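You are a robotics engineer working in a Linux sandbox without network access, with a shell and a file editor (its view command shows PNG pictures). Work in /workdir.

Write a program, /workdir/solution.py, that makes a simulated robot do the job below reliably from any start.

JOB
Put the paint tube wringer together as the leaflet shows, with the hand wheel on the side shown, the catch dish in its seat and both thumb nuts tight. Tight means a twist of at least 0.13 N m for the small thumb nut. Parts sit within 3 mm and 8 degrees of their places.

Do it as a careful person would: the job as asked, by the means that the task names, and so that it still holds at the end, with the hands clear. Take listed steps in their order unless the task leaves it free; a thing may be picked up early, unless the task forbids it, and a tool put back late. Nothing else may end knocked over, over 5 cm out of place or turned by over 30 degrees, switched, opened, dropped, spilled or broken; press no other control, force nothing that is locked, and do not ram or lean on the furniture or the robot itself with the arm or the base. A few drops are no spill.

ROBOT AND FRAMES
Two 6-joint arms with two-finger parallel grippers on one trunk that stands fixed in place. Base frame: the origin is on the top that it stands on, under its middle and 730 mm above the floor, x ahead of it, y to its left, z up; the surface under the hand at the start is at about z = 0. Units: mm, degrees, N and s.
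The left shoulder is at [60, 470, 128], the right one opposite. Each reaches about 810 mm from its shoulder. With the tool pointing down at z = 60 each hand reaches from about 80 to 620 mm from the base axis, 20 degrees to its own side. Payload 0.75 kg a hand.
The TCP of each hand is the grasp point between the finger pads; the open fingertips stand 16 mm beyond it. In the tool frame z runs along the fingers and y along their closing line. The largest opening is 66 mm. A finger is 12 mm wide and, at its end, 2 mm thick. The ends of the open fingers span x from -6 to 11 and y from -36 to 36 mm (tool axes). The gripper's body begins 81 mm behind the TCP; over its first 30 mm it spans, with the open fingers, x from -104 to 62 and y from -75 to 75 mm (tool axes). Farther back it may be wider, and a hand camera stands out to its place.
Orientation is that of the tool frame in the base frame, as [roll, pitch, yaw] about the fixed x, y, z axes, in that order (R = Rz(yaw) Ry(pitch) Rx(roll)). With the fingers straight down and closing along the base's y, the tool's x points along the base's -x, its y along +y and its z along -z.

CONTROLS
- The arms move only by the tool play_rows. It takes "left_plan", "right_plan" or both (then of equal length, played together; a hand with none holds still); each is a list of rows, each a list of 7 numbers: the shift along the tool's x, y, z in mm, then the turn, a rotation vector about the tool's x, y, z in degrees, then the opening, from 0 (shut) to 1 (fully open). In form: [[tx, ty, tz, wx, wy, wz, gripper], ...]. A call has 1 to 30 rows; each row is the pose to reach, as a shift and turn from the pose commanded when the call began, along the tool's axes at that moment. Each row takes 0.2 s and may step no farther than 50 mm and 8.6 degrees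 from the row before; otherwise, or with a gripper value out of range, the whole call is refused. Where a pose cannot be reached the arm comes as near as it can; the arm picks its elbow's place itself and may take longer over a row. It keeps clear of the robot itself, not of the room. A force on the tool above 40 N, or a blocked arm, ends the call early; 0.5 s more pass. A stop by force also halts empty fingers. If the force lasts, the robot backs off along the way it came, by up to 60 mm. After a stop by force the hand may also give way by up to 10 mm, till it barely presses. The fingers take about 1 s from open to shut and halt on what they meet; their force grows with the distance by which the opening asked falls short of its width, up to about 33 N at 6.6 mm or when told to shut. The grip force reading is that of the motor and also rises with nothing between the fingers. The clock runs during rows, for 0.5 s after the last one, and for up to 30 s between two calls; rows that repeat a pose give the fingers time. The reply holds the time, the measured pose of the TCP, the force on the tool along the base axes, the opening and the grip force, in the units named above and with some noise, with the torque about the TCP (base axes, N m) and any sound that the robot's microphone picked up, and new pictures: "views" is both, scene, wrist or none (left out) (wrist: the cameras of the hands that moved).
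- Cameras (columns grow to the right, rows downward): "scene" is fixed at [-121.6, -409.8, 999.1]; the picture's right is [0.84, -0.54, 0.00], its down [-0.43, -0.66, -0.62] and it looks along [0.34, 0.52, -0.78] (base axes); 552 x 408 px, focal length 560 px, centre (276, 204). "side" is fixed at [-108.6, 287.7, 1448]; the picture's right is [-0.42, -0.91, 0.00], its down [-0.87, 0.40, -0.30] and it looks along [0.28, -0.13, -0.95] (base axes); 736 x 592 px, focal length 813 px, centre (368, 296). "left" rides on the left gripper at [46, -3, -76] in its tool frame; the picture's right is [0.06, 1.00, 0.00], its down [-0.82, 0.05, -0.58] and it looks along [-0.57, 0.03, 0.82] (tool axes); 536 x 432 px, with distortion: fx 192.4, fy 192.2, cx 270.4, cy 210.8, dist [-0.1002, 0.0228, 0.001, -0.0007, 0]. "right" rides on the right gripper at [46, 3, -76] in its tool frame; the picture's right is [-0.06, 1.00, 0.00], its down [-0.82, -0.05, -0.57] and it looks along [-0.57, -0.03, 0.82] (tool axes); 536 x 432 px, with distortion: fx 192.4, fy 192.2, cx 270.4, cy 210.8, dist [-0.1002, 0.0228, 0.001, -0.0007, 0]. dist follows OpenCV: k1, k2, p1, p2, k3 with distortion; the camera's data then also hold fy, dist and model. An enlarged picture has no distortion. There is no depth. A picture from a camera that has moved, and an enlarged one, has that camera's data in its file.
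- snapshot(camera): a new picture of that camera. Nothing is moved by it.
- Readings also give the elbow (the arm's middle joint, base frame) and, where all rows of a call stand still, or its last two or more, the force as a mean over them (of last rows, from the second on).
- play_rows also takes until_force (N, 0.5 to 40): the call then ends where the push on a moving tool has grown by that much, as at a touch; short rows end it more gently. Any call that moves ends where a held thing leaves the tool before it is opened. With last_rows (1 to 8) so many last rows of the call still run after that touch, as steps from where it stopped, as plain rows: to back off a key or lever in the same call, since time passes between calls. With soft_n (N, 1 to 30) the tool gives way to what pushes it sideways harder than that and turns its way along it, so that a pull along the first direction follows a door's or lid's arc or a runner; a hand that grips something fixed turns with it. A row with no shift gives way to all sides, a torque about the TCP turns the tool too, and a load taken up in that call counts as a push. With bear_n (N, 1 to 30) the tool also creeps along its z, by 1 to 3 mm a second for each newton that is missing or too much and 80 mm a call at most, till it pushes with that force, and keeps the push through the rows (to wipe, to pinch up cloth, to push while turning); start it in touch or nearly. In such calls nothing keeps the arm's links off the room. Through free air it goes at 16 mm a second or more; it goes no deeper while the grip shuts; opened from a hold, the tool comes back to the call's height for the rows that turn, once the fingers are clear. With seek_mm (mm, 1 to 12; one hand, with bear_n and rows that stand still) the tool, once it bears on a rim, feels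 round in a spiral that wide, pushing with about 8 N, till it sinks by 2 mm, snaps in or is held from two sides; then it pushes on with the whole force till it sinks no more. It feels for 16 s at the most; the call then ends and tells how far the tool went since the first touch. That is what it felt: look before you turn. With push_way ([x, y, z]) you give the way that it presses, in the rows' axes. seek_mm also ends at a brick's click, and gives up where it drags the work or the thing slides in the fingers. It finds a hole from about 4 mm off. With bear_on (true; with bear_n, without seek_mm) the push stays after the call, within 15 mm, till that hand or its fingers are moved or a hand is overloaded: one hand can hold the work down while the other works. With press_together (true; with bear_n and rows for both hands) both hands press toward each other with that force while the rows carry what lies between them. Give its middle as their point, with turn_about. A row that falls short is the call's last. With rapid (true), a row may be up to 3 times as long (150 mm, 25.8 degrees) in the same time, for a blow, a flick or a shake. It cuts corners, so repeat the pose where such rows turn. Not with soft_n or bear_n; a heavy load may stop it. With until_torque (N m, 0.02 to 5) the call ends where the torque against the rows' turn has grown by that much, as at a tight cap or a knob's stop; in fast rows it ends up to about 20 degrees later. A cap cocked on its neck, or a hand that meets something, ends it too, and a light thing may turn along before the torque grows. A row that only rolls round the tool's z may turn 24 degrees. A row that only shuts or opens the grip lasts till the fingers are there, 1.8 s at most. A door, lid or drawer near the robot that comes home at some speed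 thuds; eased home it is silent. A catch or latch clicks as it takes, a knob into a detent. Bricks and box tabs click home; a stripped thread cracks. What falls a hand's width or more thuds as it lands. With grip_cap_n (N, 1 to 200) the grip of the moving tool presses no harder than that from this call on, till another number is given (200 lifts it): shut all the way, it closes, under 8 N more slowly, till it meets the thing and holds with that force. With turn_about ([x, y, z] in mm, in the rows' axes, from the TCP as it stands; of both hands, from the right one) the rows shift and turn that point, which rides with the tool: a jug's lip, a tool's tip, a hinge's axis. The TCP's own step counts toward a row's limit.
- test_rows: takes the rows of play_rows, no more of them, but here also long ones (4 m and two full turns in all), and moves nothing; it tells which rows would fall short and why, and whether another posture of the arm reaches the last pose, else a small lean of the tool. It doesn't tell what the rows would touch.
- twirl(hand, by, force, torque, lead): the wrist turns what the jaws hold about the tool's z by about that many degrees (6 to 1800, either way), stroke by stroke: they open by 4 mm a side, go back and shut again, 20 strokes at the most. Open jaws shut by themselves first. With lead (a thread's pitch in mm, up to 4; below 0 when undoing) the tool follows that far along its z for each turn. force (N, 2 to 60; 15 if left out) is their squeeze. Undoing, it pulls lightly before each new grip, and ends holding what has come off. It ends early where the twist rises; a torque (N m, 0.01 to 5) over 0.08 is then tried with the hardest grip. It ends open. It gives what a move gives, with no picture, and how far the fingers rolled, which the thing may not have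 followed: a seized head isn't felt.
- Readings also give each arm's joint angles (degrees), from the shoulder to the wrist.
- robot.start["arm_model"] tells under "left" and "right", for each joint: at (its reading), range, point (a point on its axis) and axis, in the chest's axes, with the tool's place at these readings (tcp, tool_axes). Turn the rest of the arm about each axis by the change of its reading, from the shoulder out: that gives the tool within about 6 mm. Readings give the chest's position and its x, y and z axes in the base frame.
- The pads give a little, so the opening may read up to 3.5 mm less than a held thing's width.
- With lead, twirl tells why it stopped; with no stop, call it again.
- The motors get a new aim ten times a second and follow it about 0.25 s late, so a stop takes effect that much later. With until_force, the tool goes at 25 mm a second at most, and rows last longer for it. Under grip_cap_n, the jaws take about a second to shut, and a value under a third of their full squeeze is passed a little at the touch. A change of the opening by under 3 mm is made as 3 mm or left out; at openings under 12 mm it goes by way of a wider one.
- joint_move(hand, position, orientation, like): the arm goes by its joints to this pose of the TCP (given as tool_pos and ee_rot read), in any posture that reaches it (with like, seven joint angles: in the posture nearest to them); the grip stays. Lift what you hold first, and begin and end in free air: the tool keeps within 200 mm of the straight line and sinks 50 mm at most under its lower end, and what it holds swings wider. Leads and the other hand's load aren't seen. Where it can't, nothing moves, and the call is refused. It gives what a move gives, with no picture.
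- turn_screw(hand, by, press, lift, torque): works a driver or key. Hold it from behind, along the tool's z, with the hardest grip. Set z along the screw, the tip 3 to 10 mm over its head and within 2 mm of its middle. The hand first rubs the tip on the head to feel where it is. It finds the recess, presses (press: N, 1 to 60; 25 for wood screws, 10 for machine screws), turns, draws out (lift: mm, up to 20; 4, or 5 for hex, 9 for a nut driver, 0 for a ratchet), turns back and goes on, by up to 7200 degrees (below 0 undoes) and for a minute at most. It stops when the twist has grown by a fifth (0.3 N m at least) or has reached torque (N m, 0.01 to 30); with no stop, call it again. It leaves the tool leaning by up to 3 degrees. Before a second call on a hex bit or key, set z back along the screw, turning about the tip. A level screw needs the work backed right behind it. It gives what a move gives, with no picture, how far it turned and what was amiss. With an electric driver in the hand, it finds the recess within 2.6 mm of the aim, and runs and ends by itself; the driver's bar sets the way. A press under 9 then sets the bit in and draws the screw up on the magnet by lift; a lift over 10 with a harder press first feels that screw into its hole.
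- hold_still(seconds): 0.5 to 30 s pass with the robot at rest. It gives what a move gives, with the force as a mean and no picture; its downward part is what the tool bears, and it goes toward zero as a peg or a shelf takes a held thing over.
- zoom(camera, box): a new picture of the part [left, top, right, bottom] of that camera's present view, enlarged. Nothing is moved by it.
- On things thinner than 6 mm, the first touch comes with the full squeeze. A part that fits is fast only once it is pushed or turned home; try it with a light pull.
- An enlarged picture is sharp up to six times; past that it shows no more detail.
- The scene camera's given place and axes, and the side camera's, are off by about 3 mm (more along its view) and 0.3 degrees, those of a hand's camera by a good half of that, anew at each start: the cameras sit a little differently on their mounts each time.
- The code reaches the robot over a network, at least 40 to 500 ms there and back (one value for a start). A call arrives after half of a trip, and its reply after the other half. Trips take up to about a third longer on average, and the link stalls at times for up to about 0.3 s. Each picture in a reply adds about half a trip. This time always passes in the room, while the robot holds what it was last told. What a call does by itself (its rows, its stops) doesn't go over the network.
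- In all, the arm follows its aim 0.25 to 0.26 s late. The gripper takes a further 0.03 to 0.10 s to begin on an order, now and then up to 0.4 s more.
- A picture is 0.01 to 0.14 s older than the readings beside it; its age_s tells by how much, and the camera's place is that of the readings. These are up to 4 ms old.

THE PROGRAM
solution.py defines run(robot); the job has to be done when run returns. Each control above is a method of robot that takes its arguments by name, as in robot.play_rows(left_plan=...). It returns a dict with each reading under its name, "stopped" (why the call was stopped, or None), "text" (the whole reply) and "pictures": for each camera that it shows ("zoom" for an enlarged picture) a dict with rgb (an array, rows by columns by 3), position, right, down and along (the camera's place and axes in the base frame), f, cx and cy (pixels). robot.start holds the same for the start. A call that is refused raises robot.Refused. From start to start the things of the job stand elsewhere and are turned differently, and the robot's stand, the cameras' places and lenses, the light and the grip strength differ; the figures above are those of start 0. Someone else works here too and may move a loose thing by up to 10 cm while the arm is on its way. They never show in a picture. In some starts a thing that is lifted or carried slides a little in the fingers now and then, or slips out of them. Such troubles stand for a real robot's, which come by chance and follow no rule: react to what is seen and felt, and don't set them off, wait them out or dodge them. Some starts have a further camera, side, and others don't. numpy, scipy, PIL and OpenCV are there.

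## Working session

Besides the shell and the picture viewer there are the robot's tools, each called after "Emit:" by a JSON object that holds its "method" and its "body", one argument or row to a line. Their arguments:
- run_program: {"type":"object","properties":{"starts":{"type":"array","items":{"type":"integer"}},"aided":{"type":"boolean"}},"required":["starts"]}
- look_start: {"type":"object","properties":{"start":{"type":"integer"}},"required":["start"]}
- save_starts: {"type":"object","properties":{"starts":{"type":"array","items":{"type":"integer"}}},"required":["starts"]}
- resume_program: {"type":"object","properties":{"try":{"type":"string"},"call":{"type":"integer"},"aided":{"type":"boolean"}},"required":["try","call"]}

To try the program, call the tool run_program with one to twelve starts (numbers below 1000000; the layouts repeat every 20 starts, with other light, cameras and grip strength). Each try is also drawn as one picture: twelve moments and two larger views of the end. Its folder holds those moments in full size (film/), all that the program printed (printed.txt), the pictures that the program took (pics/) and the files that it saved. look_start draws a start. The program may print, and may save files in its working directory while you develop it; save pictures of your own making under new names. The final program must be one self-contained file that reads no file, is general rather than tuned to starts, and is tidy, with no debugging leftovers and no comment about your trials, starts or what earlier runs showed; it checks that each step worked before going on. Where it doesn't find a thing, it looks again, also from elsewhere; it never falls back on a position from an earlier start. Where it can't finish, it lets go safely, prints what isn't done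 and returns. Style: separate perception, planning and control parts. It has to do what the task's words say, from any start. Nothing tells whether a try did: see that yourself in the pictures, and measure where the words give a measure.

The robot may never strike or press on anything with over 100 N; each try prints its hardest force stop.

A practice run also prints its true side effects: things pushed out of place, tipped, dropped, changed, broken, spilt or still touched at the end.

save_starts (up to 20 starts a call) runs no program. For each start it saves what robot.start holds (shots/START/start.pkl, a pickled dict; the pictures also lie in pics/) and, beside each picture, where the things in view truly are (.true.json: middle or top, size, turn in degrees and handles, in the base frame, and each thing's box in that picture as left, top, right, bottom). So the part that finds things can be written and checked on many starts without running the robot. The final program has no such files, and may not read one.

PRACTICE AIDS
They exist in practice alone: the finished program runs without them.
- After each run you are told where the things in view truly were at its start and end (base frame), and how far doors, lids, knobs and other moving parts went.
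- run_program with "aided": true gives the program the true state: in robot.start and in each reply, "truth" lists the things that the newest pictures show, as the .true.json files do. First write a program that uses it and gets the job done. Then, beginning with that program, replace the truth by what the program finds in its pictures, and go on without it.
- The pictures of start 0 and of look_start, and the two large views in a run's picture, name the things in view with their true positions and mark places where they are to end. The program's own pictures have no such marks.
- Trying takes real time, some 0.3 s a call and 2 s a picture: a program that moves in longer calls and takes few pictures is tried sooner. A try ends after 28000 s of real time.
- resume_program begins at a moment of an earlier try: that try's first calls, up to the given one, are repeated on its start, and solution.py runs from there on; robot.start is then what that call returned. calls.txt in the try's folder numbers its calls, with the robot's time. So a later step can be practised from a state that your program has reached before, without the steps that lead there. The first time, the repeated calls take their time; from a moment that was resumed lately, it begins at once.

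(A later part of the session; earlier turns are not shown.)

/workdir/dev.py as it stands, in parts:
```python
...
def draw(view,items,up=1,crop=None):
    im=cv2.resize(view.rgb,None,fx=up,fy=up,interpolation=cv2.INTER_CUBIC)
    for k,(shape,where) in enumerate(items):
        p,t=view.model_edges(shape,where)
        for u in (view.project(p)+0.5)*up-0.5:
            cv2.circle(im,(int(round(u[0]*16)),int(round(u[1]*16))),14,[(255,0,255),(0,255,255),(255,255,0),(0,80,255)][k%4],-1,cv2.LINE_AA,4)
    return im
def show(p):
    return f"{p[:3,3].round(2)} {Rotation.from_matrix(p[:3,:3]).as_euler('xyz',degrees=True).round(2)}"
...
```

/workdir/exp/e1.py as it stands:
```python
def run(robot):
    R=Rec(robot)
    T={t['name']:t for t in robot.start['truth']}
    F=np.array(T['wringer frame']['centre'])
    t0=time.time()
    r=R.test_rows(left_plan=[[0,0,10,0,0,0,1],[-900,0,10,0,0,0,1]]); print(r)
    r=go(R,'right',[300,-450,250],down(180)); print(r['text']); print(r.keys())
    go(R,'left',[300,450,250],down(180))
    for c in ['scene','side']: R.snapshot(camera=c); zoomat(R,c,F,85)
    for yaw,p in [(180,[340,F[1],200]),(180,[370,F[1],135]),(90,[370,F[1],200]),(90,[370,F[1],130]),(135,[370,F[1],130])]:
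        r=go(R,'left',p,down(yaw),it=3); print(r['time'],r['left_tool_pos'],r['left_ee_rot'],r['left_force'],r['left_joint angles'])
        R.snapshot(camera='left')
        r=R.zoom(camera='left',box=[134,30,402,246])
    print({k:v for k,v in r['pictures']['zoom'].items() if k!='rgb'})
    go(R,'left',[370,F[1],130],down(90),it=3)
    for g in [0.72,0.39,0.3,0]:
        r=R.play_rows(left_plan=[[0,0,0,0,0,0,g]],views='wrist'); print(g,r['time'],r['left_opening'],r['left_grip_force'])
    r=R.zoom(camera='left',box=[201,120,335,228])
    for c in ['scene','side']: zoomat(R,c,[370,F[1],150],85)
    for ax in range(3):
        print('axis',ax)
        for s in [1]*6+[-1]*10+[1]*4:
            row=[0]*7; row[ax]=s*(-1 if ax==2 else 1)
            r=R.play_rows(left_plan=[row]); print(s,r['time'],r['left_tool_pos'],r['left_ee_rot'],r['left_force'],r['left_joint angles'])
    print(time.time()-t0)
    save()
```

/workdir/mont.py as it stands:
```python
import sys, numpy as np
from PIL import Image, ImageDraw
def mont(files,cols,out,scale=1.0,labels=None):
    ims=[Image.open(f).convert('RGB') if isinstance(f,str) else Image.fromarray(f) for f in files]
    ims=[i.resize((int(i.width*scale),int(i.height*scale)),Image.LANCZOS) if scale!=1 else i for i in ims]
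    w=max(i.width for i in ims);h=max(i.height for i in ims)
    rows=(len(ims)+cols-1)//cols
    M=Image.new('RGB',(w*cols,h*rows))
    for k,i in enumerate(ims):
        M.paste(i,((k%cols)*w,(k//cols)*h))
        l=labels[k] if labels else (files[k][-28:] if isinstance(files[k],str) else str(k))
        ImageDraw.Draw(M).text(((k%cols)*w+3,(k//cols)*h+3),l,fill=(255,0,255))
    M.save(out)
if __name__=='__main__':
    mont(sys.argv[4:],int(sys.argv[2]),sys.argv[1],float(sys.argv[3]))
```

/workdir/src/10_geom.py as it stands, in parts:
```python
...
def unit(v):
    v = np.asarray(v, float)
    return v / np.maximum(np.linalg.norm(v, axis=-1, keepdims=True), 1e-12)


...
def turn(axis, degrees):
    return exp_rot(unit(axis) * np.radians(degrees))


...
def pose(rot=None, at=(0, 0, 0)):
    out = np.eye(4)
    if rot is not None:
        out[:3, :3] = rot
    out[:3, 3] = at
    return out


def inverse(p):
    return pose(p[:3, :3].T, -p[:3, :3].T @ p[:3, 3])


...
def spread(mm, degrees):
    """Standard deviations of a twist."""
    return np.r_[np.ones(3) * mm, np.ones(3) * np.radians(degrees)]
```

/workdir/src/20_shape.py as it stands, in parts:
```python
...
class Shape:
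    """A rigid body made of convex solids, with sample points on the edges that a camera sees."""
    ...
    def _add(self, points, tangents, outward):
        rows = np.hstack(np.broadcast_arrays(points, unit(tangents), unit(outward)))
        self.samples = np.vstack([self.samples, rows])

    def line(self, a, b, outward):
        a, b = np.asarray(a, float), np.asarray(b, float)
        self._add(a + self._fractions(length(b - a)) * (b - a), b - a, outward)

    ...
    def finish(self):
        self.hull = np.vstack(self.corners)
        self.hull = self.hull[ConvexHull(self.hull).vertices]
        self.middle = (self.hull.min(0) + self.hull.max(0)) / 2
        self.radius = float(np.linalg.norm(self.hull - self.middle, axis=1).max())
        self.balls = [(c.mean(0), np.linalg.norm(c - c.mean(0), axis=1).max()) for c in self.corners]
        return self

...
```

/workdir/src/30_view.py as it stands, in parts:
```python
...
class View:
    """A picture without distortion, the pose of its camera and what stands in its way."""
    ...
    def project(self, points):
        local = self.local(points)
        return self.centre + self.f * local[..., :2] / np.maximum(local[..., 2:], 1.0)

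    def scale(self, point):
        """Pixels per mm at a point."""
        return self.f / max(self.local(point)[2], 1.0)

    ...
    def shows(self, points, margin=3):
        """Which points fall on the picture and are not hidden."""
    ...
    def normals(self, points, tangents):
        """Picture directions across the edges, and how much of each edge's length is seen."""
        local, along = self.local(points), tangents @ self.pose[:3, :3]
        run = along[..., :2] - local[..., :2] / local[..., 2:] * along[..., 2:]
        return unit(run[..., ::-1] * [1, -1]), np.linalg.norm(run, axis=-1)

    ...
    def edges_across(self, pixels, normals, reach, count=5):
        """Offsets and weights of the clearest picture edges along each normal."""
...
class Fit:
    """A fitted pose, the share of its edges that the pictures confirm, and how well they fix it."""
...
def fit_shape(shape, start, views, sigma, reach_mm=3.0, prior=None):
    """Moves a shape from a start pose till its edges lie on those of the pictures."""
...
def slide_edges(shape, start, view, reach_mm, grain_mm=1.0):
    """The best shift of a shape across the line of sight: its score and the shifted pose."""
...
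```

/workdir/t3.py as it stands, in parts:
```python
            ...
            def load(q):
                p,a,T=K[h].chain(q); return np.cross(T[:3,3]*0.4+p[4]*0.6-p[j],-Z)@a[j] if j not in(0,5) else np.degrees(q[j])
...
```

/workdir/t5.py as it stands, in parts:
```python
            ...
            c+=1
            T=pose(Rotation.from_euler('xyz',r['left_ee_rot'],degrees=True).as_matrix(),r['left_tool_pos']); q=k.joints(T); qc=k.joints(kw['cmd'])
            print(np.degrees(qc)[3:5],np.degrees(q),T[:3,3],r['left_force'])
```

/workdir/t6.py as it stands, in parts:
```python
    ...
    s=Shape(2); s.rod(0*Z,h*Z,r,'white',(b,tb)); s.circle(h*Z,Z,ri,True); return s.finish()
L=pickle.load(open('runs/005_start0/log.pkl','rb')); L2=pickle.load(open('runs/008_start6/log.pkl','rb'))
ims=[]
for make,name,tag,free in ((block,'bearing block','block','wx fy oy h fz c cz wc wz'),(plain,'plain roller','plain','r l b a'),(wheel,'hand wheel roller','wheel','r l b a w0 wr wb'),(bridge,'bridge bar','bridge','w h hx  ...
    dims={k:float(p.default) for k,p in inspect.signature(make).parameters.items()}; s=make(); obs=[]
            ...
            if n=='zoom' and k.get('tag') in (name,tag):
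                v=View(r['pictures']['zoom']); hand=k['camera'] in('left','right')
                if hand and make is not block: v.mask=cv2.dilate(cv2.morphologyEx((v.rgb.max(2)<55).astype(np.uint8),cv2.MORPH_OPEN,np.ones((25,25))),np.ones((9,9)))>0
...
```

View /workdir/v/a.png

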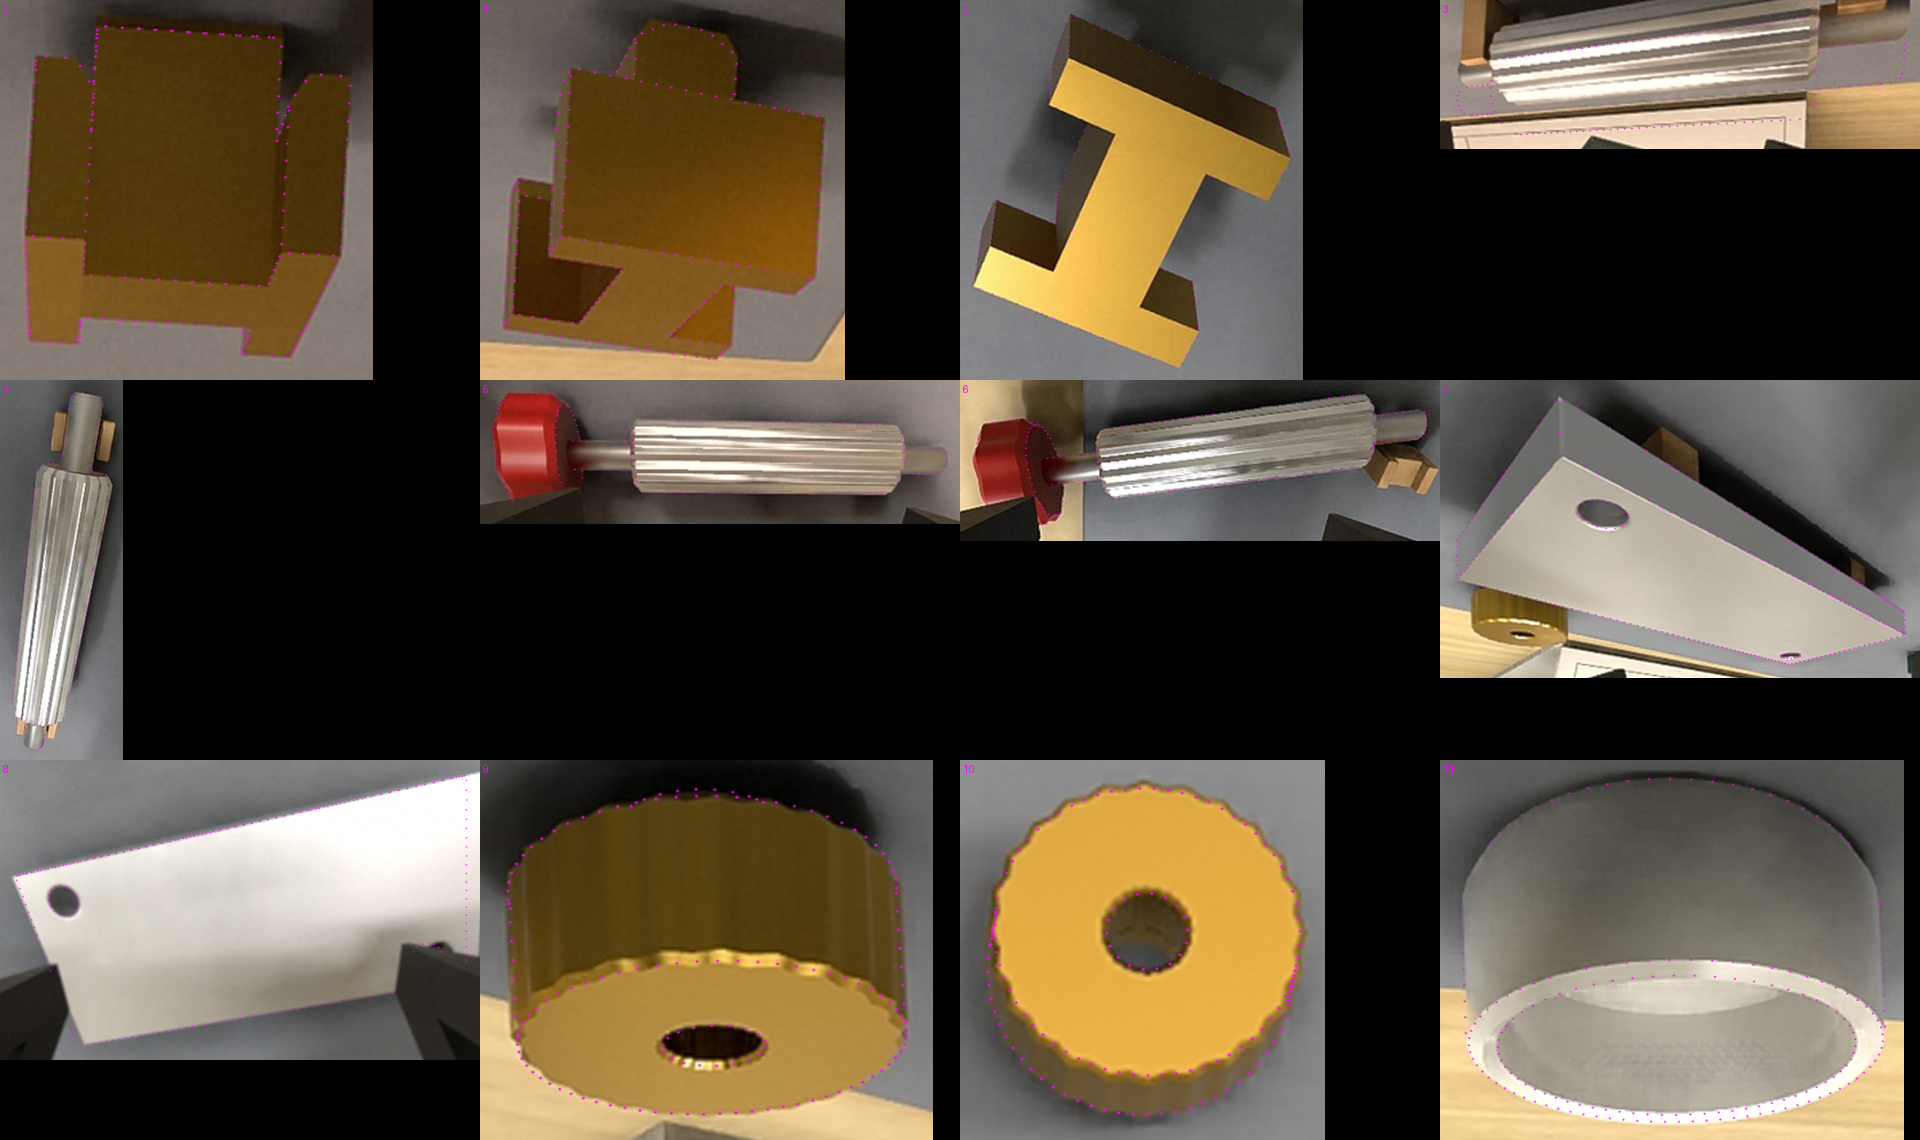

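```bash
cd /workdir; cat > t7.py <<'E'
from dev import *
from scipy.optimize import least_squares
L=pickle.load(open('runs/008_start6/log.pkl','rb'))
def rd(r,h): return pose(Rotation.from_euler('xyz',r[h+'_ee_rot'],degrees=True).as_matrix(),r[h+'_tool_pos'])
V=[]
for n,k,r in L:
    if 'time' in r: last=r
    if n=='zoom' and k.get('tag')=='own':
        v=View(r['pictures']['zoom']); v.pose=inverse(rd(last,'right'))@v.pose; V.append((v,last['right_opening']))
print(show(V[0][0].pose),[o for v,o in V])
def lines(p,o):
    xa,xb,za,zb,yt,t,dxb,dyb,dxa,dya,y0=p; out=[]
    for k in (-1,1):
        A=np.array([xa,y0+k*(o/2+yt),za]);B=np.array([xb,y0+k*(o/2+yt),zb]);A2=A+k*t*Y
        out+=[(A,B),(B,B+22*np.array([-dxb,k*dyb,-1])),(A2,A2+22*np.array([dxa,k*dya,-1]))]
    return out
def mk(p,o):
    s=Shape(0.8)
    for a,b in lines(p,o): s._add(a+np.linspace(.1,.9,16)[:,None]*(b-a),b-a,Z)
    s.box((-1,1),(-1,1),(-200,-199),edges=False); return s.finish()
p=np.array([5,-5,16,16,0,1,.3,.07,.3,.35,0])
for reach in (25,15,10,6,4,3,3):
    data=[]
    for v,o in V:
        if o<5: continue
        s=mk(p,o); P=s.samples[:,:3]; ok=v.shows(P); u=v.project(P); nn=v.normals(P,s.samples[:,3:6])[0]
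        off,w=v.edges_across(u,nn,reach if v.f>300 else max(3,reach//2)); data.append((v,o,ok,u+nn*off[:,:1],nn))
    f=lambda p: np.concatenate([np.sum((v.project(mk(p,o).samples[:,:3])-u)*nn,1)[ok] for v,o,ok,u,nn in data])
    r=least_squares(f,p,loss='cauchy'); p=r.x
print(p.round(3).tolist(),np.median(abs(r.fun)))
pickle.dump(p,open('fing.pkl','wb'))
def undist(pic):
    K=np.array([[pic['f'],0,pic['cx']-.5],[0,pic['fy'],pic['cy']-.5],[0,0,1]]);K2=K.copy();K2[1,1]=K2[0,0]
    return {**pic,'rgb':cv2.undistort(pic['rgb'],K,np.array(pic['dist']),None,K2)}
res={'left':[],'right':[]}
for i in range(20):
    s=pickle.load(open(f'shots/{i}/start.pkl','rb'))
    for h in res:
        v=View(undist(s['pictures'][h])); v.pose=inverse(rd(s,h))@v.pose
        sh=mk(p,s[h+'_opening']); sh.middle=np.zeros(3); best=Fit(pose())
        for dz in (-5,0,5):
            sc,w=slide_edges(sh,pose(None,dz*Z),v,8,0.5); f=fit_shape(sh,w,[v],spread(5,0.001),2)
            if f.support>best.support: best=f
        res[h].append([*best.pose[:3,3],best.support])
for h in res: a=np.array(res[h]); print(h,a.mean(0),a.std(0),a[[3,9,6]])
mont([draw(v,[(mk(p,o),pose())],1.5) for v,o in (V[0],V[5])],2,'v/a.png')
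E
python3 t7.py
```

```text
[ 47.41   2.21 -76.03] [-35.05  -0.1   93.44] [65.9, 65.9, 48.1, 48.1, 26.0, 26.0, 19.9, 19.9, 0.0, 0.0]
[10.478, 1.125, 14.193, 14.395, -0.149, 3.957, 0.384, 0.11, 0.19, 0.467, -0.087] 0.2223153976658023
left [-2.15 -0.25  0.63  0.97] [1.45 1.36 2.33 0.02] [[-1.52  1.15 -3.02  0.97]
 [-1.42 -2.02  0.62  1.  ]
 [ 0.03  0.46 -2.78  1.  ]]
right [-2.09  0.13  0.6   0.97] [1.59 1.17 1.75 0.03] [[-2.78 -2.48 -3.11  0.92]
 [-2.91 -0.68  3.88  1.  ]
 [-0.75 -0.48 -0.39  0.99]]
```

View /workdir/v/a.png

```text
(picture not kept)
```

```bash
cd /workdir; df -h . | tail -1
python3 - <<'E'
from dev import *
def rd(r,h): return pose(Rotation.from_euler('xyz',r[h+'_ee_rot'],degrees=True).as_matrix(),r[h+'_tool_pos'])
for i in range(0,20,3):
    s=pickle.load(open(f'shots/{i}/start.pkl','rb'))
    print(i,[show(inverse(rd(s,h))@View(s['pictures'][h]).pose) for h in ('left','right')],s['pictures']['left']['f'],s['pictures']['left']['dist'],s['pictures']['left']['rgb'].shape)
L=pickle.load(open('runs/005_start0/log.pkl','rb'))
ims=[]
for n,k,r in L:
    if n=='zoom' and k['camera']=='side' and k.get('tag') in('hand wheel roller','plain roller','bearing block'):
        v=View(r['pictures']['zoom']); v.pose=pose(None,(360,105,12))@inverse(pose(Rotation.from_euler('xyz',[-.28,-.01,.09],degrees=True).as_matrix(),[362.8,103.31,10.59]))@v.pose
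        gy,gx=np.meshgrid(np.arange(400,80,-0.25),np.arange(80,-160,-0.25)); P=np.dstack([gx+360,gy+105,gx*0+12+12])
        ims.append(cv2.remap(v.rgb,v.project(P).astype(np.float32),None,cv2.INTER_LINEAR))
im=np.max(ims,0).copy()
for y in range(400,80,-20): cv2.line(im,((400-y)*4,0),((400-y)*4,960),(0,200,200),1); cv2.putText(im,str(y),((400-y)*4+2,12),0,.4,(255,255,0))
for x in range(80,-160,-20): cv2.line(im,(0,(80-x)*4),(1280,(80-x)*4),(0,200,200),1); cv2.putText(im,str(x),(2,(80-x)*4-2),0,.4,(255,255,0))
mont([im],1,'v/a.png')
ims=[]
for i in range(20):
    s=pickle.load(open(f'shots/{i}/start.pkl','rb'))
    T=[t for f in glob.glob(f'shots/{i}/pics/*.true.json') for t in json.load(open(f))['things'] if 'leaf' in t['name']]
    c=np.array(T[0]['centre'] if T else [612,107,133.]); R=turn(Z,T[0]['yaw']+90 if T else 0)
    best=max([View(s['pictures'][c_]) for c_ in ('scene','side')],key=lambda v:v.scale(c)*(unit(v.eye-c)@[-.9,0,.45]))
    gu,gv=np.meshgrid(np.arange(230,-230,-1.5),np.arange(330,-20,-1.5)); P=np.dstack([-96+gv*np.sin(np.radians(27)),gu,-133+gv*np.cos(np.radians(27))])@R.T+c
    ims.append(cv2.remap(best.rgb,best.project(P).astype(np.float32),None,cv2.INTER_LINEAR))
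mont(ims,5,'v/b.png')
E
```

```text
/dev/vda        252G  1.8G   80G   3% /
0 ['[ 46.8   -2.88 -76.51] [-35.1   -0.09  86.59]', '[ 45.55   2.51 -76.22] [-35.03  -0.04  93.51]'] 192.4 [-0.1   0.02  0.   -0.    0.  ] (432, 536, 3)
3 ['[ 46.77  -2.11 -76.79] [-35.09  -0.03  86.47]', '[ 46.3    1.68 -75.99] [-35.11   0.01  93.34]'] 192.4 [-0.1   0.02  0.   -0.    0.  ] (432, 536, 3)
6 ['[ 46.47  -2.21 -76.56] [-35.18  -0.07  86.55]', '[ 46.56   1.85 -75.72] [-35.17  -0.06  93.45]'] 192.4 [-0.1   0.02  0.   -0.    0.  ] (432, 536, 3)
9 ['[ 46.75  -2.55 -76.62] [-35.14  -0.09  86.57]', '[ 45.91   2.38 -75.79] [-35.14  -0.07  93.39]'] 192.4 [-0.1   0.02  0.   -0.    0.  ] (432, 536, 3)
12 ['[ 46.16  -3.15 -76.41] [-35.04   0.07  86.58]', '[ 46.32   3.55 -76.03] [-35.05   0.02  93.41]'] 192.4 [-0.1   0.02  0.   -0.    0.  ] (432, 536, 3)
15 ['[ 47.11  -2.43 -76.54] [-35.08  -0.01  86.56]', '[ 46.07   2.25 -75.88] [-35.05   0.01  93.36]'] 192.4 [-0.1   0.02  0.   -0.    0.  ] (432, 536, 3)
18 ['[ 45.79  -2.8  -76.33] [-35.1    0.08  86.44]', '[ 46.79   3.04 -75.91] [-35.1    0.11  93.31]'] 192.4 [-0.1   0.02  0.   -0.    0.  ] (432, 536, 3)
```

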